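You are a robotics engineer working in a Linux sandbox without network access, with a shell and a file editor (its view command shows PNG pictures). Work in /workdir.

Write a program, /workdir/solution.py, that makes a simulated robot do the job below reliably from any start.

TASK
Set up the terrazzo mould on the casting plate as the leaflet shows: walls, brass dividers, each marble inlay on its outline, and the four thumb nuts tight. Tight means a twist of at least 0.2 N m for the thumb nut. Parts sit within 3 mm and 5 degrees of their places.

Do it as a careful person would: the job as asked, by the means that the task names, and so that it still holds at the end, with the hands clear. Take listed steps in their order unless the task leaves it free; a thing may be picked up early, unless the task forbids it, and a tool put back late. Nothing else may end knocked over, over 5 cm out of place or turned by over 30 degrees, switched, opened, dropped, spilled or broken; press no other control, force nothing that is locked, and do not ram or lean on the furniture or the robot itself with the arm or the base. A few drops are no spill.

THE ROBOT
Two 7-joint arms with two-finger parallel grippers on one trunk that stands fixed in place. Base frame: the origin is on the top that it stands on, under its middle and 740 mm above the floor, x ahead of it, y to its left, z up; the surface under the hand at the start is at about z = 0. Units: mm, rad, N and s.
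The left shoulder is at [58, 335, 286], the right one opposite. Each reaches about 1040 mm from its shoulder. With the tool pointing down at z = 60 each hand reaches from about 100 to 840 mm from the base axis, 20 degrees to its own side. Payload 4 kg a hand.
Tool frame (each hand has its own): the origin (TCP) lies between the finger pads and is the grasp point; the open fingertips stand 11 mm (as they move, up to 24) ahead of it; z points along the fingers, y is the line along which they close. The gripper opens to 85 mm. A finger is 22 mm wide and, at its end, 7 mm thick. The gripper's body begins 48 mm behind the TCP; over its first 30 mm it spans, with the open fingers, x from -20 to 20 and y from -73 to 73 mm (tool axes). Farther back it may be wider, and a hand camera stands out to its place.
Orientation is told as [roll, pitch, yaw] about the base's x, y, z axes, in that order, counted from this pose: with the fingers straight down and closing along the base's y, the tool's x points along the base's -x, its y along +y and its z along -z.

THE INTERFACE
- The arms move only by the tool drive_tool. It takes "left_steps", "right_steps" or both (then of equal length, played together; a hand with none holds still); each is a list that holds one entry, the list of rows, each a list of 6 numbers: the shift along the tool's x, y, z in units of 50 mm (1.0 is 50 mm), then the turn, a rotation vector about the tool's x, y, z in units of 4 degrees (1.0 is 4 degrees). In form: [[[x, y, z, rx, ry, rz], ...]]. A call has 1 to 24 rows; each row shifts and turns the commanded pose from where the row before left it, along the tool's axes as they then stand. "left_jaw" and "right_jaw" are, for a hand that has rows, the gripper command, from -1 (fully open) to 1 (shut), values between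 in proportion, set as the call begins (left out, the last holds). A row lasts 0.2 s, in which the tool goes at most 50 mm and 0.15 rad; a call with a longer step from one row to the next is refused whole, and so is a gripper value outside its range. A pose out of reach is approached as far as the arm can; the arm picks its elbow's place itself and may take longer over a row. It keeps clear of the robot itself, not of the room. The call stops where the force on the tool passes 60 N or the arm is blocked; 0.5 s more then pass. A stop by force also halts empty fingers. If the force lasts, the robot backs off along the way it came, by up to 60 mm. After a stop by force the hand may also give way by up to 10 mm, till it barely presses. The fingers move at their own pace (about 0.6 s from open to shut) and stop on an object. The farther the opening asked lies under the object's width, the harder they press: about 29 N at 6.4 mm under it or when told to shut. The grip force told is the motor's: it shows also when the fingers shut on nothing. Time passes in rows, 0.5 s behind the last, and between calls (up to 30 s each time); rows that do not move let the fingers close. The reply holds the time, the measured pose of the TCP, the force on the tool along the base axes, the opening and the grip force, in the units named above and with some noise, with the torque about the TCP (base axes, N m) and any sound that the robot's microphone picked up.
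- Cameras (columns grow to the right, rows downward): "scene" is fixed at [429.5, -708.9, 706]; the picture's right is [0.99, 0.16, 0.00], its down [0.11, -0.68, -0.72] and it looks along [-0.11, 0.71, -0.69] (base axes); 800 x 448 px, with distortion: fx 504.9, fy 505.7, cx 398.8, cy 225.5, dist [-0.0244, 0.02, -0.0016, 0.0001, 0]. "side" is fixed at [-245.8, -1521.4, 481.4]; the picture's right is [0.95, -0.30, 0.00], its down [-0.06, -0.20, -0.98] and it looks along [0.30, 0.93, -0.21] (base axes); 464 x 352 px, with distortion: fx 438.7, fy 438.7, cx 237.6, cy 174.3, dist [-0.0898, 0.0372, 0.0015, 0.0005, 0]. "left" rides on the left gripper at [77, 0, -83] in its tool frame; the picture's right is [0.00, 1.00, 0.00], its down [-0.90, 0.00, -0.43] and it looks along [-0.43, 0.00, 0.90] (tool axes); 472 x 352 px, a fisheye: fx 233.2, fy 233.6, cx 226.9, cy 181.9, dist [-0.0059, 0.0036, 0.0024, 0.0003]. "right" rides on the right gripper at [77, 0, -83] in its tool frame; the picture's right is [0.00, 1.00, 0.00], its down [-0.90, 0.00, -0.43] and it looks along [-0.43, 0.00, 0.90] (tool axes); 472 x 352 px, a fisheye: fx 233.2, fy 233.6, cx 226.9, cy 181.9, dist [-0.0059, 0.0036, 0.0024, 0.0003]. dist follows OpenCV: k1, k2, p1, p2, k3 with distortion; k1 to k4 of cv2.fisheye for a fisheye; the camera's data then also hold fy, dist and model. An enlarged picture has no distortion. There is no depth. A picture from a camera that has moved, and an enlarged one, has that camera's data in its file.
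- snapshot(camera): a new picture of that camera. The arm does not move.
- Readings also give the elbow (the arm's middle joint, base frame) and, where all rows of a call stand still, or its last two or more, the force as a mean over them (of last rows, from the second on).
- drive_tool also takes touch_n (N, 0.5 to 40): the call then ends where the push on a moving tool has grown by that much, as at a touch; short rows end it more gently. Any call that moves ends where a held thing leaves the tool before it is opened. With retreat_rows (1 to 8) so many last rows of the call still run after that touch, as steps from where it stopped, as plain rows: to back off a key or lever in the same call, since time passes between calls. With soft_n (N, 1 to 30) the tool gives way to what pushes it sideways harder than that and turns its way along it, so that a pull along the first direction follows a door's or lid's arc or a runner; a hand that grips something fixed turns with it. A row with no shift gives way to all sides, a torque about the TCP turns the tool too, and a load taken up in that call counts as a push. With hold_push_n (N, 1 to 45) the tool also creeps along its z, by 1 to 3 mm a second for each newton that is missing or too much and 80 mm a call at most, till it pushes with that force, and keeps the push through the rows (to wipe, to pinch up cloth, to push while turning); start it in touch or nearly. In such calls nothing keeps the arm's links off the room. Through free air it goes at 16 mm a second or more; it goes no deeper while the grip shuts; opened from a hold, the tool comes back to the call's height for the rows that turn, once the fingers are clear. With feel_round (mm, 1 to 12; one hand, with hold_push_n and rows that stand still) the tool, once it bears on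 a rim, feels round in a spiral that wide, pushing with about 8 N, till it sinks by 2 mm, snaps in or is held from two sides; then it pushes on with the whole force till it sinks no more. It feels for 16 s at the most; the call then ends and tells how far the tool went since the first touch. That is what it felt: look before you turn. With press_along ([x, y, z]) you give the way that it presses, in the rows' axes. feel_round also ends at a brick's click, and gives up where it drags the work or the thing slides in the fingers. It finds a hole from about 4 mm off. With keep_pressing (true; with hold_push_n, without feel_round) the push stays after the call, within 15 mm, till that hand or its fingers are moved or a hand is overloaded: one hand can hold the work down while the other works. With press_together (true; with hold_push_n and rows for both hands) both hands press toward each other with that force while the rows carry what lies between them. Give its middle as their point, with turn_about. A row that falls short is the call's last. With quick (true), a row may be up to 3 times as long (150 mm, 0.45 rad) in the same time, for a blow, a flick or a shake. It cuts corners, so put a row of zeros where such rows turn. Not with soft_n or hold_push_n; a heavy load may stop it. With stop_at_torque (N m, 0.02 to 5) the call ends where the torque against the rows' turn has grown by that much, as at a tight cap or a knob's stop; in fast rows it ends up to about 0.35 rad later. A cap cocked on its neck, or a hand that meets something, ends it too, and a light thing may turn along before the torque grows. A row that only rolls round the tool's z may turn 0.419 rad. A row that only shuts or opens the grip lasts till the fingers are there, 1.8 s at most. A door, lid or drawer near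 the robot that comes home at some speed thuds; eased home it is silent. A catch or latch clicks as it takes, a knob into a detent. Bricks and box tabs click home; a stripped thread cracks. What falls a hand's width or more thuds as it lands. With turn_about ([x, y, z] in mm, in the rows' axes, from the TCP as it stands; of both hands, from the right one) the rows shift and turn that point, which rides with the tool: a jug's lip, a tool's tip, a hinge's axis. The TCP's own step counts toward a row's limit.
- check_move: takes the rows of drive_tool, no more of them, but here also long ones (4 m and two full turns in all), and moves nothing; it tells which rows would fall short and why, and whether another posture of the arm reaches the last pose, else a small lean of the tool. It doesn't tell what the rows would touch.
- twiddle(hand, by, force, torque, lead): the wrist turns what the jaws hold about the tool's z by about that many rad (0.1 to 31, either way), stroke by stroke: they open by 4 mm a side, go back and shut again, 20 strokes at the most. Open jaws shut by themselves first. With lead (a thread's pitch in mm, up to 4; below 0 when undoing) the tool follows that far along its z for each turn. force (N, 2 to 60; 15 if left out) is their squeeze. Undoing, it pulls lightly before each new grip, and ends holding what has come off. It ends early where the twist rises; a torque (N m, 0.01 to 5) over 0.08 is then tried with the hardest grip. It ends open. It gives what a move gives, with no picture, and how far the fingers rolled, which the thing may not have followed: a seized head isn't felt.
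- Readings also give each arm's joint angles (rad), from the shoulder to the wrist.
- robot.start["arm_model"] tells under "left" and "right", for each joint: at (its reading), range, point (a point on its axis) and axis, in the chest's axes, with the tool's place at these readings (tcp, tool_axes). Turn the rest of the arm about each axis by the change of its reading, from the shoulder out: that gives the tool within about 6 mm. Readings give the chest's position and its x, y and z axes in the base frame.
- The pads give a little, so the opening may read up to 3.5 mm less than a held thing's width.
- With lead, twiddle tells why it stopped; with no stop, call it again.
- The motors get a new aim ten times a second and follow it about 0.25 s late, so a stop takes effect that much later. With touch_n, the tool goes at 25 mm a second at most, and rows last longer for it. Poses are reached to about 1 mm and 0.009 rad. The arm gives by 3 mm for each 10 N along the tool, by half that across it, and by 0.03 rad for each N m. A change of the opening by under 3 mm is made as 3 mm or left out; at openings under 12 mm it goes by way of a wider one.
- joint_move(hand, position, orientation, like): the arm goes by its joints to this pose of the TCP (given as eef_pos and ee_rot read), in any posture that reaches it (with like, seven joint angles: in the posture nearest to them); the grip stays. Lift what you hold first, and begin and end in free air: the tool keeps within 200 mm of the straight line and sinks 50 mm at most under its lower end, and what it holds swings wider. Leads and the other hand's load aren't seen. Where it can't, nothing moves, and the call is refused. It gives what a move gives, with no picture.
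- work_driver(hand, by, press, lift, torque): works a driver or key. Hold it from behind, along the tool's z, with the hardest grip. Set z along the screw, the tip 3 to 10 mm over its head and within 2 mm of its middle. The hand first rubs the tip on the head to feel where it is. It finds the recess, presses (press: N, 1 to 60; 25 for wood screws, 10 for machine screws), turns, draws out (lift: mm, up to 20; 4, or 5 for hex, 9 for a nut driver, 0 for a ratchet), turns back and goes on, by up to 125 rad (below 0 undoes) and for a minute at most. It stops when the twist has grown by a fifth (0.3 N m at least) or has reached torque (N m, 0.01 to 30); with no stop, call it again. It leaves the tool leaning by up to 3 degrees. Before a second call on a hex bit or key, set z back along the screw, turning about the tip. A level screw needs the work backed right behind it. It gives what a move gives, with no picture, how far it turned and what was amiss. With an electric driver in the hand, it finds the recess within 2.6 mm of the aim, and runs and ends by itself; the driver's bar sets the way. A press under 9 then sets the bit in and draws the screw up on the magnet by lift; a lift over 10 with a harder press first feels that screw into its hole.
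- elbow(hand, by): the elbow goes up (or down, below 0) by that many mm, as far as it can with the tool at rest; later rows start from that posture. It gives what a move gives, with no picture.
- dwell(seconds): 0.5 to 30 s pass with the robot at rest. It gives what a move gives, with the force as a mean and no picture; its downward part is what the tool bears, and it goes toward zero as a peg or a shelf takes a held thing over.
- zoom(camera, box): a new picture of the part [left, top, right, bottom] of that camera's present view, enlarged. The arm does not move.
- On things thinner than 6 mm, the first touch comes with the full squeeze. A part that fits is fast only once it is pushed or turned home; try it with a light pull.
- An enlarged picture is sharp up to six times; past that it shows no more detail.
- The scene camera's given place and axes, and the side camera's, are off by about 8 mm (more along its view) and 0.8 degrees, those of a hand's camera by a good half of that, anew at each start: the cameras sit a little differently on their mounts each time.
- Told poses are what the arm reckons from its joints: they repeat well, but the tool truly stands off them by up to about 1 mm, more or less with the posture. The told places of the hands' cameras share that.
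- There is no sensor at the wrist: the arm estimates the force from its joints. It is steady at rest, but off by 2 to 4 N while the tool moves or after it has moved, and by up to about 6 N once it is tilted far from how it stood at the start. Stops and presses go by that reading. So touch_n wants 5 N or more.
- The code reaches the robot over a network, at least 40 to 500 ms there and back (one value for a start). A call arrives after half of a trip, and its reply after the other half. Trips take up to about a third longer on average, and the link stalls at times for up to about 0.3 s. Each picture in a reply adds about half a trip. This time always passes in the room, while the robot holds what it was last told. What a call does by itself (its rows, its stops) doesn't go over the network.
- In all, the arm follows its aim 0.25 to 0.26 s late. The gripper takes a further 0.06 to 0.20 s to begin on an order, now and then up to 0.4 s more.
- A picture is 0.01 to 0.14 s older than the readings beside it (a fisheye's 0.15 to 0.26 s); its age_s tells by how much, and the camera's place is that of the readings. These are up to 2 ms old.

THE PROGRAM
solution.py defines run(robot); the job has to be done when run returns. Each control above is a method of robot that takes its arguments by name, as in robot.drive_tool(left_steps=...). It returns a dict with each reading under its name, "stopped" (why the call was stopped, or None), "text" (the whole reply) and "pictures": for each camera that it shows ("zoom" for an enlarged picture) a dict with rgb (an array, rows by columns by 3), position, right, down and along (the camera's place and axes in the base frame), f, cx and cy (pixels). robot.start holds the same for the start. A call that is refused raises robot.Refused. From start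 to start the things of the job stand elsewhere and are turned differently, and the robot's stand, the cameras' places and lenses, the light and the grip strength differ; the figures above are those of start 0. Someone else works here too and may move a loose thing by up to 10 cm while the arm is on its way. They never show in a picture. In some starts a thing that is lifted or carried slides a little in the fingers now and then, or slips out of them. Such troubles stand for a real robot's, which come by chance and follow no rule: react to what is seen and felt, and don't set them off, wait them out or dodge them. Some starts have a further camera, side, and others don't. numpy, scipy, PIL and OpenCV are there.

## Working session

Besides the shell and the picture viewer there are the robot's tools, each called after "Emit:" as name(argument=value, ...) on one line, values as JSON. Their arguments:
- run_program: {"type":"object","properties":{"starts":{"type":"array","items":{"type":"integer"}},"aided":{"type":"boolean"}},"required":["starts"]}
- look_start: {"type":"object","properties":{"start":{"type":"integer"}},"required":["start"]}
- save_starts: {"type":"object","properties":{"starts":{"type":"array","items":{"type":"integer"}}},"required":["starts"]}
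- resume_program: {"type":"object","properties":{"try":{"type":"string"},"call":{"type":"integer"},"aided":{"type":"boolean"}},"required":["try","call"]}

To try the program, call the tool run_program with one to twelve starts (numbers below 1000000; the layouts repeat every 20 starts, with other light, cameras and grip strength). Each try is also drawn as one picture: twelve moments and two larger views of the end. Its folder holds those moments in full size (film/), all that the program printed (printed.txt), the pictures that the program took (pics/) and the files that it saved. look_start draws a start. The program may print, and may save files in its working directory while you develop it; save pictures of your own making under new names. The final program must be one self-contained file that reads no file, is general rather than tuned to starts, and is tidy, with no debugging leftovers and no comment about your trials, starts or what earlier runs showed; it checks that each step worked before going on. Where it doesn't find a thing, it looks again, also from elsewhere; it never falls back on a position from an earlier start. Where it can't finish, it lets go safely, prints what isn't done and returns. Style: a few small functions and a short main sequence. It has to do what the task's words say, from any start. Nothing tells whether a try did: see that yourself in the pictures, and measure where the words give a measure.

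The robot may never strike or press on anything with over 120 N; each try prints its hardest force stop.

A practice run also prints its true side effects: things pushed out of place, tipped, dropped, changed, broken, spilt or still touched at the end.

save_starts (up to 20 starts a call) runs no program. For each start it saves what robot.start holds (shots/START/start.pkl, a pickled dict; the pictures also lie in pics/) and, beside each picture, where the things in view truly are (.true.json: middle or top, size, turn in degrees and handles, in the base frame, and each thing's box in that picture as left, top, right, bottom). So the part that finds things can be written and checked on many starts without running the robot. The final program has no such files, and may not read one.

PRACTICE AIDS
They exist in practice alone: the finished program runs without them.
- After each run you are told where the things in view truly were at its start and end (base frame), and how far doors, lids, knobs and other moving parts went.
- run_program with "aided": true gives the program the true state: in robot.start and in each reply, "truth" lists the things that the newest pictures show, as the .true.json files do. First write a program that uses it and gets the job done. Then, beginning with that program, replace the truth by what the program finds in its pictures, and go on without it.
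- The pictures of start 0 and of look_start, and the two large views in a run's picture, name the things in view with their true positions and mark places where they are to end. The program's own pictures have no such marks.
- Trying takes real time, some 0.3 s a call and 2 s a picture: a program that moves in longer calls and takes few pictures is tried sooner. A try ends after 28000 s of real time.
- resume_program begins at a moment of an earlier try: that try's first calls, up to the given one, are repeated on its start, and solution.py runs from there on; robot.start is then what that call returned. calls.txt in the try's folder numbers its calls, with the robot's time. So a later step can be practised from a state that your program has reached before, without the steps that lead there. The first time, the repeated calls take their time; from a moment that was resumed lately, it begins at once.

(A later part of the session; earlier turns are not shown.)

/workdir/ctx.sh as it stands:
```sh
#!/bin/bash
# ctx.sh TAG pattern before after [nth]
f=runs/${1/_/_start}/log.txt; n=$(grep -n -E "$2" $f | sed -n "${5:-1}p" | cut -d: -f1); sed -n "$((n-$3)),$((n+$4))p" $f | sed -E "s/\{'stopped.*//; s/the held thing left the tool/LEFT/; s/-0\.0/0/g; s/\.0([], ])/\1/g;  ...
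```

```bash
cd /workdir; for d in runs/014_start*; do echo "== $d"; grep -E 'TOPPLE|RESCUED|TRIAL|!!|LOOK_FOR|GAVE|Error|END|hand_over' $d/log.txt | cut -c1-130 | sed 's/^ *//'; done
```

```text
== runs/014_start0
TOPPLE black hexagon inlay 60 0 None [134.1, -80.6, 17.9, 0.1, -59.8, 179.8]
!! toppled call 84
LOOK_FOR black hexagon inlay [134.1, -80.6, 17.9]
RESCUED black hexagon inlay call 113
TOPPLE end wall 0 -35 None [351.1, 423.4, 11.1, 34.8, -0.3, 149.8]
!! toppled call 133
LOOK_FOR end wall [351.1, 423.4, 11.1]
RESCUED end wall call 138
!! stopped in row 3 (left hand): the arm was blocked (upper arm on something outside); the commanded pose is now the measured on
TRIAL FAILED thumb nut Trouble('stopped in row 3 (left hand): the arm was blocked (upper arm on something outside); the commanded 
TOPPLE thumb nut 60 0 None [542.2, 427.0, 17.5, -0.4, -60.2, -29.6]
!! toppled call 185
LOOK_FOR thumb nut [542.2, 427.0, 17.5]
!! the thumb nut isn't where it was call 199
LOOK_FOR thumb nut [532.8, 421.2, -0.0]
!! no way to take a thumb nut call 208
!! no way to take a thumb nut call 208
!! no way to take a thumb nut call 208
!! no way to take a thumb nut call 208
!! no way to take a thumb nut call 208
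!! no way to take a thumb nut call 208
NOT RESCUED thumb nut call 208
TOPPLE blue round inlay 60 0 None [532.9, 377.3, 16.9, -0.4, -60.0, -59.5]
!! toppled call 226
LOOK_FOR blue round inlay [532.9, 377.3, 16.9]
!! the fingers don't get round the blue round inlay call 242
!! the fingers don't get round the blue round inlay call 253
RESCUED blue round inlay call 284
END real 682 cpu 75 calls 285 pics 70
== runs/014_start11
TOPPLE blue round inlay 60 0 None [582.0, 106.9, 17.2, -0.2, -60.0, -29.9]
!! toppled call 85
LOOK_FOR blue round inlay [582.0, 106.9, 17.2]
RESCUED blue round inlay call 118
TOPPLE side wall 0 -55 None [360.3, 387.3, 25.2, -54.8, 0.1, -179.8]
!! toppled call 138
LOOK_FOR side wall [360.3, 387.3, 25.2]
RESCUED side wall call 150
TOPPLE end wall 0 -35 None [149.6, 256.8, 10.8, -35.0, -0.2, -149.6]
!! toppled call 171
LOOK_FOR end wall [149.6, 256.8, 10.8]
hand_over
RESCUED end wall call 215
TOPPLE black hexagon inlay 60 0 None [225.8, 120.2, 19.0, 1.4, -59.9, -0.9]
!! toppled call 236
LOOK_FOR black hexagon inlay [225.8, 120.2, 19.0]
RESCUED black hexagon inlay call 270
TOPPLE long divider 0 35 None [179.0, -371.8, 6.7, 35.0, 0.0, 119.7]
!! toppled call 291
LOOK_FOR long divider [179.0, -371.8, 6.7]
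!! no way to take a long divider call 301
!! no way to take a long divider call 301
!! no way to take a long divider call 301
!! no way to take a long divider call 301
!! no way to take a long divider call 301
!! no way to take a long divider call 301
!! no way to take a long divider call 301
NOT RESCUED long divider call 301
END real 851 cpu 127 calls 302 pics 71
== runs/014_start16
TOPPLE long divider 0 35 None [498.6, -387.6, 7.6, 34.9, 0.0, 59.9]
!! toppled call 89
LOOK_FOR long divider [498.6, -387.6, 7.6]
!! the fingers missed the long divider call 108
!! the fingers missed the long divider call 123
!! the fingers missed the long divider call 138
!! the fingers missed the long divider call 153
!! the fingers missed the long divider call 170
!! the fingers missed the long divider call 186
!! no way to take a long divider call 188
NOT RESCUED long divider call 188
TOPPLE black hexagon inlay 60 0 None [159.9, -225.5, 18.5, -1.3, -60.2, -89.0]
!! toppled call 212
LOOK_FOR black hexagon inlay [159.9, -225.5, 18.5]
RESCUED black hexagon inlay call 262
TOPPLE short divider 0 -35 None [320.4, -422.8, 11.6, -34.7, 0.1, 179.8]
!! toppled call 283
LOOK_FOR short divider [320.4, -422.8, 11.6]
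hand_over
!! the short divider slipped out call 306
LOOK_FOR short divider [331.6, -61.3, 197.6]
RESCUED short divider call 328
!! the thumb nut isn't where it was call 335
TRIAL FAILED thumb nut Trouble("the thumb nut isn't where it was")
TOPPLE side wall 0 -55 None [400.4, 252.1, 23.3, 55.1, 0.0, 179.8]
!! toppled call 357
LOOK_FOR side wall [400.4, 252.1, 23.3]
RESCUED side wall call 362
END real 910 cpu 132 calls 364 pics 79
== runs/014_start3
TOPPLE blue round inlay 60 0 None [133.8, -161.1, 16.7, 0.4, -60.1, 179.6]
!! toppled call 82
LOOK_FOR blue round inlay [133.8, -161.1, 16.7]
RESCUED blue round inlay call 111
TOPPLE black hexagon inlay 60 0 None [147.8, -222.1, 19.3, -0.5, -59.8, -119.6]
!! toppled call 131
LOOK_FOR black hexagon inlay [147.8, -222.1, 19.3]
RESCUED black hexagon inlay call 161
TOPPLE thumb nut 85 0 None [265.7, -425.2, 46.4, -2.3, -85.0, 32.4]
!! toppled call 188
LOOK_FOR thumb nut [265.7, -425.2, 46.4]
!! no way to take a thumb nut call 194
!! no way to take a thumb nut call 194
!! no way to take a thumb nut call 194
!! no way to take a thumb nut call 194
!! no way to take a thumb nut call 194
!! no way to take a thumb nut call 194
!! no way to take a thumb nut call 194
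NOT RESCUED thumb nut call 194
TOPPLE short divider 0 35 None [505.4, -391.4, 11.4, 35.1, 0.0, 59.9]
!! toppled call 213
LOOK_FOR short divider [505.4, -391.4, 11.4]
!! the fingers missed the short divider call 231
!! the fingers missed the short divider call 245
!! the fingers missed the short divider call 264
!! the fingers missed the short divider call 282
!! the fingers missed the short divider call 298
!! the fingers missed the short divider call 313
!! no way to take a short divider call 315
NOT RESCUED short divider call 315
TOPPLE end wall 0 35 None [182.4, 289.9, 10.3, 35.0, 0.1, 59.7]
!! toppled call 336
LOOK_FOR end wall [182.4, 289.9, 10.3]
RESCUED end wall call 341
END real 812 cpu 77 calls 343 pics 73
== runs/014_start5
TOPPLE black hexagon inlay 60 0 None [137.4, -106.6, 19.1, -0.9, -60.1, 150.4]
!! toppled call 85
LOOK_FOR black hexagon inlay [137.4, -106.6, 19.1]
RESCUED black hexagon inlay call 118
TOPPLE short divider 0 35 None [368.5, -424.0, 11.4, 34.8, -0.2, -29.7]
!! toppled call 135
LOOK_FOR short divider [368.5, -424.0, 11.4]
!! the fingers missed the short divider call 152
!! the fingers missed the short divider call 167
!! the short divider isn't where it was call 174
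LOOK_FOR short divider [370.4, -423.5, 0.0]
!! the fingers missed the short divider call 191
!! the short divider isn't where it was call 210
LOOK_FOR short divider [379.1, -408.6, 0.0]
!! the fingers missed the short divider call 232
!! the fingers missed the short divider call 248
NOT RESCUED short divider call 249
TOPPLE long divider 0 -35 None [503.5, -359.7, 12.6, -35.0, 0.1, -90.2]
!! toppled call 267
LOOK_FOR long divider [503.5, -359.7, 12.6]
hand_over
!! the long divider slipped out call 289
LOOK_FOR long divider [510.4, -222.3, 140.3]
hand_over
RESCUED long divider call 333
TOPPLE blue round inlay 60 0 None [253.4, -337.7, 17.1, -0.8, -60.0, 60.6]
!! toppled call 356
LOOK_FOR blue round inlay [253.4, -337.7, 17.1]
RESCUED blue round inlay call 390
TOPPLE side wall 0 55 None [160.1, 234.7, 19.7, -55.3, 0.1, -180.0]
!! toppled call 409
LOOK_FOR side wall [160.1, 234.7, 19.7]
RESCUED side wall call 414
END real 1085 cpu 128 calls 416 pics 91
== runs/014_start8
TOPPLE long divider 0 35 None [220.1, -279.5, 8.5, 34.9, -0.1, 89.6]
!! toppled call 87
LOOK_FOR long divider [220.1, -279.5, 8.5]
!! the fingers missed the long divider call 110
!! the fingers missed the long divider call 125
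!! the fingers missed the long divider call 140
!! the fingers missed the long divider call 154
!! the fingers missed the long divider call 169
!! the fingers missed the long divider call 183
!! the fingers missed the long divider call 204
NOT RESCUED long divider call 205
TOPPLE end wall 0 -35 None [390.9, 377.1, 9.4, -35.1, 0.2, -150.0]
!! toppled call 228
LOOK_FOR end wall [390.9, 377.1, 9.4]
hand_over
RESCUED end wall call 276
TOPPLE thumb nut 60 0 None [440.2, 333.6, 17.9, -0.2, -60.2, -89.9]
!! toppled call 300
LOOK_FOR thumb nut [440.2, 333.6, 17.9]
!! the thumb nut isn't where it was call 310
LOOK_FOR thumb nut [454.8, 337.1, 0.0]
!! the thumb nut isn't where it was call 323
LOOK_FOR thumb nut [309.2, 328.7, -0.0]
!! the thumb nut isn't where it was call 347
LOOK_FOR thumb nut [445.0, 336.5, -0.0]
!! the thumb nut isn't where it was call 365
LOOK_FOR thumb nut [451.3, 340.9, -0.0]
RESCUED thumb nut call 378
!! the thumb nut isn't where it was call 387
TRIAL FAILED thumb nut Trouble("the thumb nut isn't where it was")
TOPPLE short divider 0 -35 None [504.4, -311.3, 11.7, -35.1, -0.1, -120.3]
!! toppled call 410
LOOK_FOR short divider [504.4, -311.3, 11.7]
hand_over
RESCUED short divider call 459
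END real 1126 cpu 136 calls 461 pics 98
```

```bash
cd /workdir && W=190 ./ctx.sh 014_16 'fingers missed' 24 3 1; echo ......; W=190 ./ctx.sh 014_16 'hand_over' 24 16 1
```

```text
 #90 r 5  t184 [534.3 -408.1 115] F [2.1 -0.3 -0.8] g 24.8   
 LOOK_FOR long divider [498.6 -387.6 7.6]
 #91 r 15  t187 [524 -430.6 125.1] F [0.3 0.2 1] g 24.8   
 #92 r 1 {'right_jaw': -1.0} t188 [524.1 -430.6 124.6] F [-0.1 0.3 1.4] g 85.1   
 found long divider [93 94] [('long divider/0' 0.9 [511.7 -395.5 0 59.9] 'TRUE [1.3 2.7 0.4] yaw 0 tilt 90')]
 approach
 plan long divider/0 right c5 off-30 d2 p0 r0 o39 RELAY [511.7 -395.5 0 0 0 59.9]
 #96 r 1 {'right_jaw': -0.18} t198 [524.1 -430.6 124.6] F [-0.3 0.4 1.3] g 50.4   
 #97 r 11  t201 [496.7 -420.9 146.2] F [1.4 -0.8 1.2] g 50.4   
 #98 r 2  t202 [496.7 -422 146] F [1.7 0 2] g 50.4   
 fit [99] short divider 0.95 [385.2 -350.7 6 0 0 -0.2] d [-0.1 1.2 0 0 0 0.1] TRUE [-0.2 0.7 0] yaw 0 tilt 0
 fit [99] long divider/0 0.85 [511.7 -395 0 0 0 59.9] d [0.3 0.2 0 0 0 0] TRUE [0.9 2.5 0.4] yaw 0 tilt 90
 fit [99] long divider/0 0.84 [511.7 -395.1 0 0 0 -120.1] d [-0.3 -0.2 0 0 0 0.1] TRUE [-0.9 -2.5 0.4] yaw -180 tilt 90
 plan long divider/0 right c4.8 off-30 d2 p0 r0 o39 RELAY [511.7 -395 0 0 0 59.9]
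 pick
 #101 r 1 {'right_jaw': 0.08} t203 [496.8 -422 146.1] F [1.8 0 1.9] g 39.2   
 #102 r 4  t204 [496.4 -421.1 59.8] F [-0.2 0 0.9] g 39.2   
 fit [103] long divider/0 0.84 [512.2 -394.1 0 0 0 59.8] d [1.1 0 0 0 0 -0.1] TRUE [-0.2 2.4 0.4] yaw 0 tilt 90
 #104 r 2  t206 [496.5 -420.3 60.5] F [-0.3 -0.5 0.4] g 39.2   
 #105 r 2  t206 [497.5 -420.1 60.2] F [-0.6 -0.5 -0.2] g 39.2   
 settled [-0.1 -0.4 -0.1 -0.1 0.2 0.1]
 #106 r 13 {'touch_n': 11.2} t210 [496.9 -419.8 25.4] F [0.8 -0.1 0.6] g 39.2   
 #107 r 13 {'touch_n': 5.25} t212 [497.5 -419.9 23.1] F [-1 -1.1 1.8] g 39.7  STOP in row 11 (right hand): touch 
 #108 r 1 {'right_jaw': 1.0} t214 [499.3 -420.5 27.1] F [0.4 -1.8 9.4] g 0   
 !! the fingers missed the long divider call 108
 #109 r 1 {'right_jaw': 0.08} t215 [499.1 -420.4 27.1] F [-0.8 -1.5 1.3] g 38.7   
 free_hands
 #110 r 16  t219 [498.4 -420.3 111.4] F [0.8 -0.3 1.2] g 38.7   
......
 LOOK_FOR short divider [320.4 -422.8 11.6]
 #285 r 24  t468 [325.2 -458.2 120.2] F [0.8 0.2 0.9] g 24.8   
 #286 r 23  t474 [345.7 -466.2 125] F [-0.5 0.8 1.1] g 24.8   
 #287 r 1 {'right_jaw': -1.0} t475 [345.8 -466.2 125] F [-0.5 0.8 1.1] g 85.1   
 found short divider [288 289] [('short divider/0' 0.8 [319.8 -424 0 179.5] 'TRUE [-0.2 0 0.4] yaw 1 tilt 90')]
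 approach
 plan short divider/0 right c5.3 off-30 d2 p0 r0 o39 RELAY [319.8 -424 0 0 0 179.5]
 #291 r 1 {'right_jaw': -0.18} t484 [345.8 -466.2 125] F [-0.5 0.7 1.1] g 50.4   
 #292 r 19  t488 [350.1 -423.8 112.1] F [0.5 -0.9 1.5] g 50.4   
 #293 r 2  t489 [350 -424.7 110.8] F [0.6 -0.9 0.8] g 50.4   
 fit [294] short divider/0 0.81 [319.9 -423.9 0 0 0 179.4] d [0 -0.1 0 0 0 -0.1] TRUE [-0.1 0.1 0.4] yaw 1 tilt 90
 fit [294] short divider/0 0.79 [320.1 -423.9 0 0 0 -0.6] d [0.2 0.2 0 0 0 0] TRUE [-0.1 -0.1 0.4] yaw -179 tilt 90
 plan short divider/0 right c4.7 off-30 d2 p0 r0 o39 RELAY [319.9 -423.9 0 0 0 179.4]
 pick
 #296 r 1 {'right_jaw': 0.08} t490 [350.1 -424.6 110.9] F [0.7 -1.1 0.5] g 39.2   
 #297 r 3  t492 [349.2 -424.4 60.6] F [0.4 -1.5 0.4] g 39.2   
 fit [298] short divider/0 0.70 [319.9 -424.1 0 0 0 179.3] d [0 0.2 0 0 0 -0.1] TRUE [-0.1 -0.1 0.4] yaw 1 tilt 90
 #299 r 2  t493 [350.3 -424.1 60.5] F [0.4 -0.8 0.7] g 39.2   
 settled [-0.4 0.4 0.2 0 0.1 -0.2]
 #300 r 13 {'touch_n': 11.2} t496 [350.2 -424.5 24.8] F [0.3 0.1 0.2] g 39.2   
 #301 r 11 {'touch_n': 5.25} t498 [350 -424.5 22.9] F [-0.1 -1 0.3] g 39.2  STOP in row 9 (right hand): touch 
 #302 r 1 {'right_jaw': 1.0} t499 [350.6 -424.7 24.3] F [0.2 -1.5 3.9] g 24   
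 fit [303] short divider/0 0.70 [320 -424.2 0 -0.1 0 179] d [-0.1 -0.2 0 0 0 -0.5] TRUE [0 -0.2 0.4] yaw 0 tilt 89
 #304 r 6  t501 [350.1 -423.7 58] F [0.4 -0.5 -3.3] g 24   
 hand_over
 #306 r 17  t505 [362.1 -78.5 214.9] F [0.2 1.4 -0.2] g 0  STOP in row 17 (right hand): LEFT {'heard': 'thud'}
 !! the short divider slipped out call 306
 free_hands
 LOOK_FOR short divider [331.6 -61.3 197.6]
 #307 r 21  t510 [331.4 -111.3 124.8] F [1.4 -1.1 -0.4] g 0   
 #308 r 1 {'right_jaw': -1.0} t512 [331.4 -111.3 124.9] F [1.5 -1 -0.5] g 85.1   
 found short divider [309 310] []
 #311 r 5  t520 [331.5 -131.6 220.7] F [0.2 -1.3 0.7] g 84.8   
 #312 r 1 {'right_jaw': -1.0} t521 [331.5 -131.6 220.5] F [0.5 -1.3 0.8] g 84.8   
 found short divider [313 314] []
 #315 r 19  t534 [357.7 -76 149.1] F [0.3 -0.7 -0.1] g 84.8   
 #316 r 1 {'right_jaw': -1.0} t534 [357.6 -76.1 149.1] F [0.2 -0.6 0] g 84.8   
 found short divider [317 318] []
 #319 r 24  t548 [134.7 -627 312.5] F [0.1 -0.1 1.4] g 84.8   
 #320 r 3  t550 [106.2 -628.6 318.6] F [0.4 -0.4 -0.4] g 84.8   
 #321 l 22  t555 [329.3 109.6 321.2] F [0.7 1.3 0.2] g 84.8   
```

```bash
cd /workdir && W=190 ./ctx.sh 014_5 'hand_over' 14 8 1; echo ......; W=190 ./ctx.sh 014_5 'hand_over' 12 26 2
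```

```text
 fit [277] long divider/0 0.87 [516.4 -361.7 0 0 0 -90] d [1.6 -0.2 0 0 0 0.1] TRUE [-0.7 -1.4 0.4] yaw -1 tilt 90
 fit [277] long divider/0 0.92 [516.6 -361.7 0 0 0 89.9] d [-1.5 -0.1 0 0 0 -0.1] TRUE [0.7 1.6 0.4] yaw 179 tilt 90
 plan long divider/0 right c4.8 off30 d2 p0 r0 o39 RELAY [516.6 -361.7 0 0 0 89.9]
 pick
 #279 r 1 {'right_jaw': 0.08} t601 [515.6 -330.1 145.9] F [0.7 -0.1 0.9] g 39.1   {'stops so far': '1 the hardest at 60 N'}
 #280 r 4  t603 [517.1 -331.7 60.7] F [1.2 -0.1 0.6] g 39.1   {'stops so far': '1 the hardest at 60 N'}
 fit [281] long divider/0 0.76 [516.7 -361.2 0 0 0 90] d [0.5 -0.1 0 0 0 0.2] TRUE [0.2 1.7 0.4] yaw 179 tilt 90
 #282 r 2  t605 [516.9 -331.6 60.4] F [1.1 -0.2 0.5] g 39.1   {'stops so far': '1 the hardest at 60 N'}
 settled [-0.4 0.2 0.1 0 0.1 -0.1]
 #283 r 13 {'touch_n': 11.2} t609 [516.6 -331.9 24.5] F [1.5 0.6 1.2] g 39.1   {'stops so far': '1 the hardest at 60 N'}
 #284 r 11 {'touch_n': 5.25} t612 [516.5 -330.5 22.5] F [0.9 -0.4 1] g 39.1  STOP in row 11 (right hand): touch {'stops so far': '1 the hardest at 60 N'}
 #285 r 1 {'right_jaw': 1.0} t614 [516.9 -330.8 24.3] F [-0.3 0.4 4.7] g 24.1   {'stops so far': '1 the hardest at 60 N'}
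 fit [286] long divider/0 0.72 [517.2 -362 0 -0.1 0 89.8] d [-0.8 -0.3 0 0 0 -0.1] TRUE [1 0.2 0.4] yaw -180 tilt 90
 #287 r 6  t617 [516.9 -330.6 58] F [0.6 -0.8 0.2] g 24.1   {'stops so far': '1 the hardest at 60 N'}
 hand_over
 #289 r 24  t620 [494.5 -199.2 168.1] F [1.6 -0.3 -0.2] g 0  STOP in row 10 (right hand): LEFT {'heard': 'thud' 'stops so far': '1 the hardest at 60 N'}
 !! the long divider slipped out call 289
 free_hands
 LOOK_FOR long divider [510.4 -222.3 140.3]
 #290 r 7  t623 [485.7 -178.6 124.9] F [0.3 -0.4 1.9] g 0   {'stops so far': '1 the hardest at 60 N'}
 #291 r 1 {'right_jaw': -1.0} t625 [485.8 -178.7 124.9] F [0.3 -0.5 2] g 84.7   {'stops so far': '1 the hardest at 60 N'}
 found long divider [292 293] [('long divider/0' 0.92 [477.6 -285.2 0 -81.8] 'TRUE [-0.6 -2.5 0.4] yaw -0 tilt 90')]
 approach
......
 fit [298] long divider/0 0.91 [476.5 -286.3 0 0 0 98.2] d [-0.9 1.2 0 0 0 0] TRUE [1.5 1.3 0.4] yaw 180 tilt 90
 plan long divider/0 right c4.8 off-30 d2 p0 r0 o39 RELAY [476.5 -286.3 0 0 0 98.2]
 pick
 #300 r 1 {'right_jaw': 0.08} t651 [481.8 -315.3 145.5] F [1 0.3 0.7] g 38.9   {'stops so far': '1 the hardest at 60 N'}
 #301 r 4  t652 [480.4 -315.7 60.7] F [1 0.3 1.1] g 38.9   {'stops so far': '1 the hardest at 60 N'}
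 fit [302] long divider/0 0.68 [476 -285.7 0 0 0 98.3] d [0.6 0.4 0 0 0 0.1] TRUE [0.9 0.9 0.4] yaw 180 tilt 90
 settled [-0.3 0 0.4 0.2 0 -0.1]
 #303 r 13 {'touch_n': 11.2} t657 [480.4 -315.6 25] F [1.2 0.3 1.7] g 38.9   {'stops so far': '1 the hardest at 60 N'}
 #304 r 12 {'touch_n': 5.25} t660 [480.6 -315.5 22.6] F [1 0.7 1.5] g 38.9  STOP in row 10 (right hand): touch {'stops so far': '1 the hardest at 60 N'}
 #305 r 1 {'right_jaw': 1.0} t661 [481.6 -315.6 23.9] F [1.4 0.6 4.5] g 24.1   {'stops so far': '1 the hardest at 60 N'}
 fit [306] long divider/0 0.62 [477 -285.7 0 0.1 0 98.6] d [-0.1 0.2 0 0 0 0.4] TRUE [0.7 -0.1 0.4] yaw 179 tilt 90
 #307 r 6  t664 [480.9 -315.9 57.9] F [0.2 -0.3 -1.3] g 24.1   {'stops so far': '1 the hardest at 60 N'}
 hand_over
 #309 r 23  t671 [358.9 -78.1 214.5] F [2.8 -1.2 0.4] g 24.1   {'stops so far': '1 the hardest at 60 N'}
 #310 r 2  t672 [360 -77.7 214.3] F [2.5 -1.7 0] g 24.1   {'stops so far': '1 the hardest at 60 N'}
 settled [0.3 -0.2 0.3 0 -0.3 0.3]
 #311 l 1 {'left_jaw': 0.36} t674 [109.3 628.5 322.6] F [-0.1 1.4 0] g 26.7   {'stops so far': '1 the hardest at 60 N'}
 #312 l 24  t680 [295.2 3 263] F [-1.5 0.8 -0.2] g 26.7   {'stops so far': '1 the hardest at 60 N'}
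 #313 r 1 {'right_jaw': 1.0} t681 [360 -77.7 214.3] F [2.4 -1.7 0.1] g 24.1   {'stops so far': '1 the hardest at 60 N'}
 #314 l 10  t684 [295.1 -46.5 212.8] F [-0.3 2.2 -0.8] g 26.7   {'stops so far': '1 the hardest at 60 N'}
 #315 l 2  t685 [295.2 -46.4 212.9] F [-0.4 2.1 -1.3] g 26.7   {'stops so far': '1 the hardest at 60 N'}
 #316 l 2  t686 [295.2 -46.4 212.9] F [-0.5 2.1 -1.2] g 26.7   {'stops so far': '1 the hardest at 60 N'}
 #317 l 2  t688 [295 -46.8 214] F [-0.7 2.1 -1.9] g 26.7   {'stops so far': '1 the hardest at 60 N'}
 #318 l 2  t689 [295.5 -46.4 213.2] F [-0.4 2.3 -1.2] g 26.7   {'stops so far': '1 the hardest at 60 N'}
 settled [-0.2 0.3 0.1 0 0.1 -0.1]
 #319 l 1 {'left_jaw': 1.0} t691 [295.2 -46.6 213] F [-0.4 1.3 -1.5] g 2.9   {'stops so far': '1 the hardest at 60 N'}
 #320 r 1 {'right_jaw': 04} t692 [359.9 -77.6 214.2] F [3.7 -1.8 1.5] g 44.1   {'stops so far': '1 the hardest at 60 N'}
 #321 r 6  t694 [359.6 -127.6 263.6] F [2.5 -0.8 1.5] g 44.1   {'stops so far': '1 the hardest at 60 N'}
 #322 r 21  t700 [110.8 -629.6 320.3] F [0.3 0.2 0.4] g 44.1   {'stops so far': '1 the hardest at 60 N'}
 set_down
 #323 l 24  t707 [529.5 337.7 74.1] F [0.2 2.4 0.7] g 2.9   {'stops so far': '1 the hardest at 60 N'}
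 #324 l 1  t708 [529.6 337.7 74.2] F [0.2 2.4 0.7] g 2.9   {'stops so far': '1 the hardest at 60 N'}
 #325 l 2  t710 [530.8 337.2 53] F [-0.1 2 1.3] g 2.9   {'stops so far': '1 the hardest at 60 N'}
 #326 l 15 {'touch_n': 7.0} t713 [530.9 337.3 33.4] F [-1.2 0.5 1] g 2.9  STOP in row 13 (left hand): touch {'stops so far': '1 the hardest at 60 N'}
 #327 l 1 {'left_jaw': 0.46} t715 [530.7 337.2 33.4] F [-1.4 0.8 1.2] g 22.9   {'stops so far': '1 the hardest at 60 N'}
 #328 l 9  t717 [531 337.2 89.1] F [-1.4 1.3 -0.8] g 22.9   {'stops so far': '1 the hardest at 60 N'}
 #329 l 4  t719 [516.6 345.3 123.9] F [-0.5 0.4 0.2] g 22.9   {'stops so far': '1 the hardest at 60 N'}
 #330 l 1 {'left_jaw': -1.0} t721 [516.6 345.3 123.9] F [-0.6 0.3 0.2] g 85.3   {'stops so far': '1 the hardest at 60 N'}
 fit [333] green round inlay 0.83 [522 214.9 0 0 0 0] d [0.7 0.4 0 0 0 0] TRUE [1 0.1 0] yaw 0 tilt 0
```

```bash
cd /workdir && ls runs | tr '\n' ' ' | cut -c1-1500; echo; for r in 008 009 010 011 012 013; do for d in runs/${r}_start*; do [ -f $d/log.txt ] && echo "$(basename $d) $(grep -c ^PUT $d/log.txt): $(grep -E '!!.*slipped' $d/log.txt | sed 's/ *!! the //; s/ slipped out//' | tr '\n' ';')"; done; done
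```

```text
002_start0 003_start0 004_start0 005_start0 006_start0 007_start0 008_start0 009_start21 009_start22 009_start27 009_start30 009_start35 009_start36 010_start0 010_start2 011_start0 011_start2 012_start0 012_start1 012_start2 012_start3 012_start4 012_start5 012_start6 012_start7 012_start8 012_start9 013_start10 013_start11 013_start12 013_start13 013_start14 013_start15 013_start16 013_start17 013_start18 013_start19 013_start2 013_start7 014_start0 014_start11 014_start16 014_start3 014_start5 014_start8 

008_start0 0: 
009_start21 0: 
009_start22 0: 
009_start27 0: 
009_start30 0: 
009_start35 0: 
009_start36 0: 
010_start0 0: 
010_start2 0: 
011_start0 9: 
011_start2 9: 
012_start0 1: 
012_start1 20: 
012_start2 0: 
012_start3 2: 
012_start4 4: 
012_start5 18: 
012_start6 20: 
012_start7 0: 
012_start8 20: 
012_start9 20: 
013_start10 20: 
013_start11 20: thumb nut call 825;
013_start12 20: 
013_start13 20: 
013_start14 20: green round inlay call 617;
013_start15 18: short divider call 295;green round inlay call 568;thumb nut call 689;thumb nut call 706;thumb nut call 810;
013_start16 10: black hexagon inlay call 435;
013_start17 20: 
013_start18 12: short divider call 325;
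013_start19 20: 
013_start2 20: 
013_start7 20: 
```

```bash
cd /workdir && cat off.py ov.py
```

```text
import glob,pickle,time,json,sys
exec(''.join(open(f).read() for f in sorted(glob.glob('/workdir/src/[1-9]_*.py'))))
from u import grid as mosaic
np.set_printoptions(precision=3,suppress=True,linewidth=170)
def draw(view,things,solids=(),scale=1):
    im=np.clip(view.rgb,0,255).astype(np.uint8)[...,::-1].copy()
    if scale!=1: im=cv2.resize(im,None,fx=scale,fy=scale,interpolation=cv2.INTER_CUBIC)
    for t in things:
        tr=traces_of([view],t.kind,t.pose,solids)
        if not tr: continue
        tr=tr[0]
        w,c=tr.peaks(); s=(c*(abs(w)<1.2)).max(1)
        for p,k in zip((tr.pixels+.5)*scale-.5,s): cv2.circle(im,tuple(np.round(p).astype(int)),0 if scale<1.5 else 1,(0,255,0) if k>.5 else (255,0,255),-1)
    return im
def views_of(pics,cams): return [View(p,cams[p['hand']],p['tcp'],85) for p in pics]
MOUNT=frame(77,0,-83); MOUNT[:3,:3]=np.array([[0,1,0],[-np.cos(.4446),0,-np.sin(.4446)],[-np.sin(.4446),0,np.cos(.4446)]]).T
def pp(T): return np.r_[T[:3,3],np.degrees(Rotation.from_matrix(T[:3,:3]).as_euler('xyz'))]
def load(i):
    f=sorted(glob.glob('/workdir/runs/009_*/D.pkl'))[i]; d=pickle.load(open(f,'rb')); c,P=pickle.load(open('/workdir/cal.pkl','rb'))[i]
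    cams={h:Camera(MOUNT@c[h][0],c[h][1]) for h in c}
    return d,cams,views_of(d['survey'],cams),P
def rect(v,pose,xs,ys,s,step=10):
    us=np.arange(*xs,1/s); vs=np.arange(ys[1],ys[0],-1/s)
    X=apply(pose,np.stack(np.broadcast_arrays(us[None],vs[:,None],0),-1))
    im=np.clip(v.sample(v.pixels(X)),0,255).astype(np.uint8)[...,::-1].copy()
    for x in range(int(np.ceil(xs[0]/step))*step,int(xs[1]),step):
        c=int(round((x-xs[0])*s))
        if x%(2*step)==0: cv2.putText(im,str(x),(c-8,12),0,.35,(255,0,0))
        for y in range(int(np.ceil(ys[0]/step))*step,int(ys[1]),step):
            r=int(round((ys[1]-y)*s)); cv2.circle(im,(c,r),1,(255,0,0),-1)
            if y%(2*step)==0: cv2.putText(im,str(y),(1,r+4),0,.35,(255,0,0))
    return im
class FakeRobot:
    def __init__(s,i=0): s.start=pickle.load(open(f'/workdir/shots/{i}/start.pkl','rb'))
def fake_arms(i=0):
    r=FakeRobot(i); R=dict(r.start); return Bench(r).arms
def show(p):
    g=p.grip; pitch=np.degrees(np.arcsin(g[2,0])); roll=np.degrees(np.arcsin(g[2,1])); tip=apply(g,[0,0,tip_reach(width_of(p.thing.kind))])
    return '%s c%.1f off%.0f d%.0f p%.0f r%.0f o%.0f %s'%(p.arm.name[0],p.cost,tip[0],p.thing.kind.height-tip[2],pitch,roll,p.opening-width_of(p.thing.kind),'RELAY' if p.target is None else '')
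def stream(fn):
    out=[]
    with open(fn,'rb') as f:
        while True:
            try: out.append(pickle.load(f))
            except EOFError: return out
KINDS={k.name:k for k in PARTS+[PLATE,RACK,JAR,LEAFLET,BACK]}
KINDS.update({'%s/%d'%(p.name,i):l for p in PARTS for i,l in enumerate(lies_of(p))})
NAME={v:k for k,v in KINDS.items()}
class Run:
    def __init__(s,tag):
        s.dir=glob.glob('/workdir/runs/'+tag.replace('_','_start'))[0]; s.raw={v['n']:v for v in stream(s.dir+'/views.pkl')}; s.states=stream(s.dir+'/states.pkl')
        try: s.fits=stream(s.dir+'/fits.pkl')
        except FileNotFoundError: s.fits=[]
        s.cams={h:Camera(*c) for h,c in s.states[-1]['cams'].items()}
        for h,(m,_) in pickle.load(open('/workdir/recal.pkl','rb')).get(tag,{}).items(): s.cams[h].mount=m
    def view(s,n):
        r=s.raw[n]
        v=View(dict(rgb=cv2.imdecode(r['jpg'],1),f=r['f'],cx=r['c'][0],cy=r['c'][1]),s.cams[r['hand']],r['tcp'],r['gap']); v.truth=r.get('truth')
        v.tcp,v.n,v.gap,v.arm=r['tcp'],n,r['gap'],r['hand']; return v
    def bench(s,n):
        st=[x for x in s.states if x['n']<=n][-1]; b=Bench(FakeRobot()); b.plate=st['plate']
        for a in b.arms: a.camera=s.cams[a.name]
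        for k in ('furniture','loose','placed'): setattr(b,k,[Thing(KINDS[n],p) for n,p in st[k]])
        return b
    def overlay(s,n,scale=1):
        v=s.view(n); F=[f for f in s.fits if n in f['views']]; im=None
        base=np.clip(v.rgb,0,255).astype(np.uint8)[...,::-1]; im=cv2.resize(base,None,fx=scale,fy=scale,interpolation=cv2.INTER_CUBIC)
        for f in F:
            if any(g['kind']==f['kind'] and g['score']>f['score'] and norm(g['pose'][:3,3]-f['pose'][:3,3])<10 for g in F): continue
            k=KINDS.get(f['kind']) or s.bench(n).mould()
            if k in PARTS and f['slack'][2]>0: k=k.gripped
            for tr in traces_of([v],k,f['pose'],[Solid(*x) for x in f['solids']]):
                w,c=tr.peaks(); q=(c*(abs(w)<1.2)).max(1)
                for p,g in zip((tr.pixels+.5)*scale-.5,q): cv2.circle(im,tuple(np.round(p).astype(int)),0 if scale<1.5 else 1,(0,255,0) if g>.5 else (255,0,255),-1)
        cv2.putText(im,str(n),(4,16),0,.6,(0,0,255),2); return im
from off import *
import os
if os.path.exists('v/a.png'): os.remove('v/a.png')
r=Run(sys.argv[1]); ns=[min(r.raw,key=lambda k:abs(k-int(n))) for n in sys.argv[2:]]; c=min(len(ns),2 if len(ns)<=4 else 3 if len(ns)<=6 else 4)
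cv2.imwrite('v/a.png',mosaic([r.overlay(n,{1:1.8,2:1.5,3:1.1,4:.85}[c]) for n in ns],c))
```

```bash
cd /workdir && for t in "11 1" "14 1" "15 1" "15 2" "15 3" "15 4" "15 5" "16 1" "18 1"; do set -- $t; echo "-- $1 $2"; W=150 ./ctx.sh 013_$1 '!!.*slipped' 3 0 $2; done
```

```text
-- 11 1
 fit [823] thumb nut 0.82 [601.4 224 0 -0.1 0 0.1] d [-0.1 -0.2 0 0 0 0] 
 #824 l 5  t1775 [601.8 224.1 60.2] F [-1.9 -1.1 -1.9] g 25.5   
 #825 l 15  t1776 [598.1 216.2 60.9] F [-2.4 -0.3 -1.8] g 0  STOP in row 1 (left hand): LEFT 
 !! the thumb nut slipped out call 825
-- 14 1
 #616 r 5  t1061 [303.5 -402.7 58.9] F [-0.7 0 -0.2] g 26   
 set_down
 #617 r 14  t1067 [205.2 -199.3 74.7] F [0.2 -1 1.1] g 0  STOP in row 14 (right hand): LEFT 
 !! the green round inlay slipped out call 617
-- 15 1
 fit [293] short divider 0.85 [283.9 -350.9 6 -0.1 0 0] d [0 -0.5 0 0 0 0.1] TRUE [1.1 0.8 0] yaw -0 tilt 1
 #294 r 4  t536 [323.6 -350.8 68.1] F [0.4 0 -1.8] g 2.7   
 #295 r 24  t538 [460.9 -340.6 69.6] F [-0.1 -1.4 -1.3] g 0  STOP in row 7 (right hand): LEFT 
 !! the short divider slipped out call 295
-- 15 2
 fit [566] green round inlay 0.58 [180.4 -193.9 0 -0.1 0 45.3] d [-0.1 0 0 0 0 0] TRUE [-0.3 0.2 0] yaw -0 tilt 0
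 #567 l 5  t980 [180.1 -194 60] F [0.5 -2.4 -1.8] g 25.5   
 #568 l 24  t982 [159.7 -101.7 84.4] F [2.1 -1.9 -2.1] g 0  STOP in row 5 (left hand): LEFT 
 !! the green round inlay slipped out call 568
-- 15 3
 fit [687] thumb nut 0.70 [-26.6 230.8 0 -0.1 0 104.9] d [0 -0.5 0 0 0 0] 
 #688 r 5  t1333 [-27.2 230.8 59.4] F [0.9 -0.1 -1.6] g 27.6   
 #689 r 24  t1336 [-24.9 229.8 335.6] F [0.7 -1.5 -0.5] g 0  STOP in row 10 (right hand): LEFT {'right hand out of reach approached as far as the arm 
 !! the thumb nut slipped out call 689
-- 15 4
 #704 r 1 {'right_jaw': 1.0} t1359 [99 177.6 29.8] F [0.5 -1 -0.1] g 27.3   
 fit [705] thumb nut 0.67 [98.6 178 0 -0.1 0 -150] d [-0.2 -0.4 0 0 0 0] 
 #706 r 5  t1362 [99.5 177.3 61] F [0.8 -0.6 -0.5] g 0  STOP in row 5 (right hand): LEFT 
 !! the thumb nut slipped out call 706
-- 15 5
 fit [808] thumb nut 0.81 [346.5 179.2 0 0.1 0 89.8] d [0 0.1 0 0 0 0] 
 #809 l 5  t1559 [347 179.1 60.5] F [0.7 -2 -1.5] g 27.6   
 #810 l 24  t1563 [288 194.8 84.7] F [0.5 -1.7 -1.4] g 0  STOP in row 17 (left hand): LEFT 
 !! the thumb nut slipped out call 810
-- 16 1
 fit [433] black hexagon inlay 0.38 [505.8 -40 0 -0.1 0 -9.2] d [0 0.1 0 0 0 -2.3] TRUE [-1 0.8 0] yaw 3 tilt 0
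 #434 r 4  t609 [505.3 -40 60] F [-0.5 -0.9 -2.2] g 25.9   
 #435 r 18  t610 [497.1 -26.5 87.3] F [0.7 -2.3 0] g 0  STOP in row 4 (right hand): LEFT 
 !! the black hexagon inlay slipped out call 435
-- 18 1
 #323 r 1 {'right_jaw': 1.0} t508 [404.6 -420.4 36.1] F [1.8 1 0.3] g 2.9   
 fit [324] short divider 0.79 [384.7 -420.5 6 -0.1 0 -0.1] d [0 -0.1 0 0 0 -0.1] TRUE [0.3 0.5 0] yaw 0 tilt 0
 #325 r 5  t509 [404.8 -419.9 68.6] F [1.6 -0.2 0.4] g 0  STOP in row 5 (right hand): LEFT 
 !! the short divider slipped out call 325
```

```bash
cd /workdir && python ov.py 014_16 103 118 133 148 && grep -n -E "^ +#(10[6-9]|12[1-3]|13[6-8]|15[1-3]|16[8-9]|170|18[4-6]) " runs/014_start16/log.txt | cut -c1-140; grep -E "plan long" runs/014_start16/log.txt | cut -c1-120
```

```text
110:     #106 r 13 {'touch_n': 11.2} t210 [496.9, -419.8, 25.4] F [0.8, -0.1, 0.6] g 39.2   
111:     #107 r 13 {'touch_n': 5.25} t212 [497.5, -419.9, 23.1] F [-1.0, -1.1, 1.8] g 39.7  STOP in row 11 (right hand): touch 
112:     #108 r 1 {'right_jaw': 1.0} t214 [499.3, -420.5, 27.1] F [0.4, -1.8, 9.4] g 0.0   
114:     #109 r 1 {'right_jaw': 0.08} t215 [499.1, -420.4, 27.1] F [-0.8, -1.5, 1.3] g 38.7   
133:     #121 r 13 {'touch_n': 11.2} t229 [525.7, -366.1, 24.2] F [0.2, 0.4, -0.1] g 38.7   
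134:     #122 r 10 {'touch_n': 5.25} t232 [525.1, -366.7, 22.9] F [0.6, 0.4, -0.4] g 38.7  STOP in row 10 (right hand): touch 
135:     #123 r 1 {'right_jaw': 1.0} t233 [527.0, -366.7, 27.3] F [1.7, 0.6, 7.0] g 0.0   
155:     #136 r 13 {'touch_n': 11.2} t248 [491.3, -416.1, 24.2] F [-0.2, 0.5, 1.0] g 38.7   
156:     #137 r 10 {'touch_n': 5.25} t251 [491.5, -416.1, 22.8] F [-1.0, 1.4, 0.4] g 38.7  STOP in row 10 (right hand): touch 
157:     #138 r 1 {'right_jaw': 1.0} t252 [493.0, -416.5, 27.0] F [-0.2, 1.0, 8.7] g 0.0   
179:     #151 r 13 {'touch_n': 11.2} t267 [516.6, -360.5, 24.5] F [0.1, -0.1, 2.1] g 38.7   
180:     #152 r 11 {'touch_n': 5.25} t270 [516.7, -360.6, 23.1] F [-0.3, 0.5, 2.7] g 38.7  STOP in row 9 (right hand): touch 
181:     #153 r 1 {'right_jaw': 1.0} t271 [518.7, -360.8, 27.0] F [0.3, 1.0, 10.4] g 0.0   
203:     #168 r 13 {'touch_n': 11.2} t288 [482.1, -409.0, 25.4] F [0.4, -2.5, 0.8] g 38.7   
204:     #169 r 13 {'touch_n': 5.25} t291 [482.7, -409.6, 23.0] F [-0.2, -1.1, 1.0] g 38.7  STOP in row 10 (right hand): touch 
205:     #170 r 1 {'right_jaw': 1.0} t292 [484.5, -409.7, 27.1] F [1.0, -1.7, 7.2] g 0.0   
228:     #184 r 13 {'touch_n': 11.2} t308 [508.1, -354.0, 24.4] F [0.7, -1.7, 0.5] g 38.7   
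229:     #185 r 11 {'touch_n': 5.25} t311 [508.5, -354.0, 22.8] F [-0.3, -1.7, 1.0] g 38.7  STOP in row 9 (right hand): touch 
230:     #186 r 1 {'right_jaw': 1.0} t312 [510.4, -354.1, 27.1] F [1.0, -0.9, 9.6] g 0.0   
  plan long divider right c6.0 off0 d6 p0 r0 o18  [416.3, -170.2, -0.0, -0.0, 0.0, -1.4]
  plan long divider right c5.4 off0 d6 p0 r0 o18  [416.6, -169.2, -0.0, -0.0, 0.0, -1.2]
  plan long divider/0 right c5.0 off-30 d2 p0 r0 o39 RELAY [511.7, -395.5, -0.0, 0.0, -0.0, 59.9]
  plan long divider/0 right c4.8 off-30 d2 p0 r0 o39 RELAY [511.7, -395.0, 0.0, 0.0, -0.0, 59.9]
  plan long divider/0 right c4.8 off30 d2 p0 r0 o39 RELAY [512.2, -394.1, 0.0, 0.0, -0.0, 59.8]
  plan long divider/0 right c4.8 off30 d2 p0 r0 o39 RELAY [510.1, -391.7, 0.0, 0.0, 0.0, 58.7]
  plan long divider/0 right c4.8 off-30 d2 p0 r0 o39 RELAY [509.6, -392.3, 0.0, 0.0, -0.0, 58.6]
  plan long divider/0 right c4.8 off-30 d2 p0 r0 o39 RELAY [505.7, -391.1, 0.0, 0.0, -0.0, 59.9]
  plan long divider/0 right c4.8 off30 d2 p0 r0 o39 RELAY [506.5, -390.1, 0.0, 0.0, -0.0, 59.9]
  plan long divider/0 right c4.8 off30 d2 p0 r0 o39 RELAY [500.8, -386.7, 0.0, 0.0, -0.0, 58.8]
  plan long divider/0 right c4.8 off-30 d2 p0 r0 o39 RELAY [501.4, -385.9, 0.0, 0.0, -0.0, 58.7]
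  plan long divider/0 right c4.8 off-30 d2 p0 r0 o39 RELAY [497.4, -383.3, 0.0, 0.0, -0.0, 59.2]
  plan long divider/0 right c4.8 off30 d2 p0 r0 o39 RELAY [497.8, -383.1, 0.0, 0.0, -0.0, 59.2]
  plan long divider/0 right c4.8 off30 d2 p0 r0 o39 RELAY [492.8, -379.2, 0.0, 0.0, -0.0, 57.4]
```

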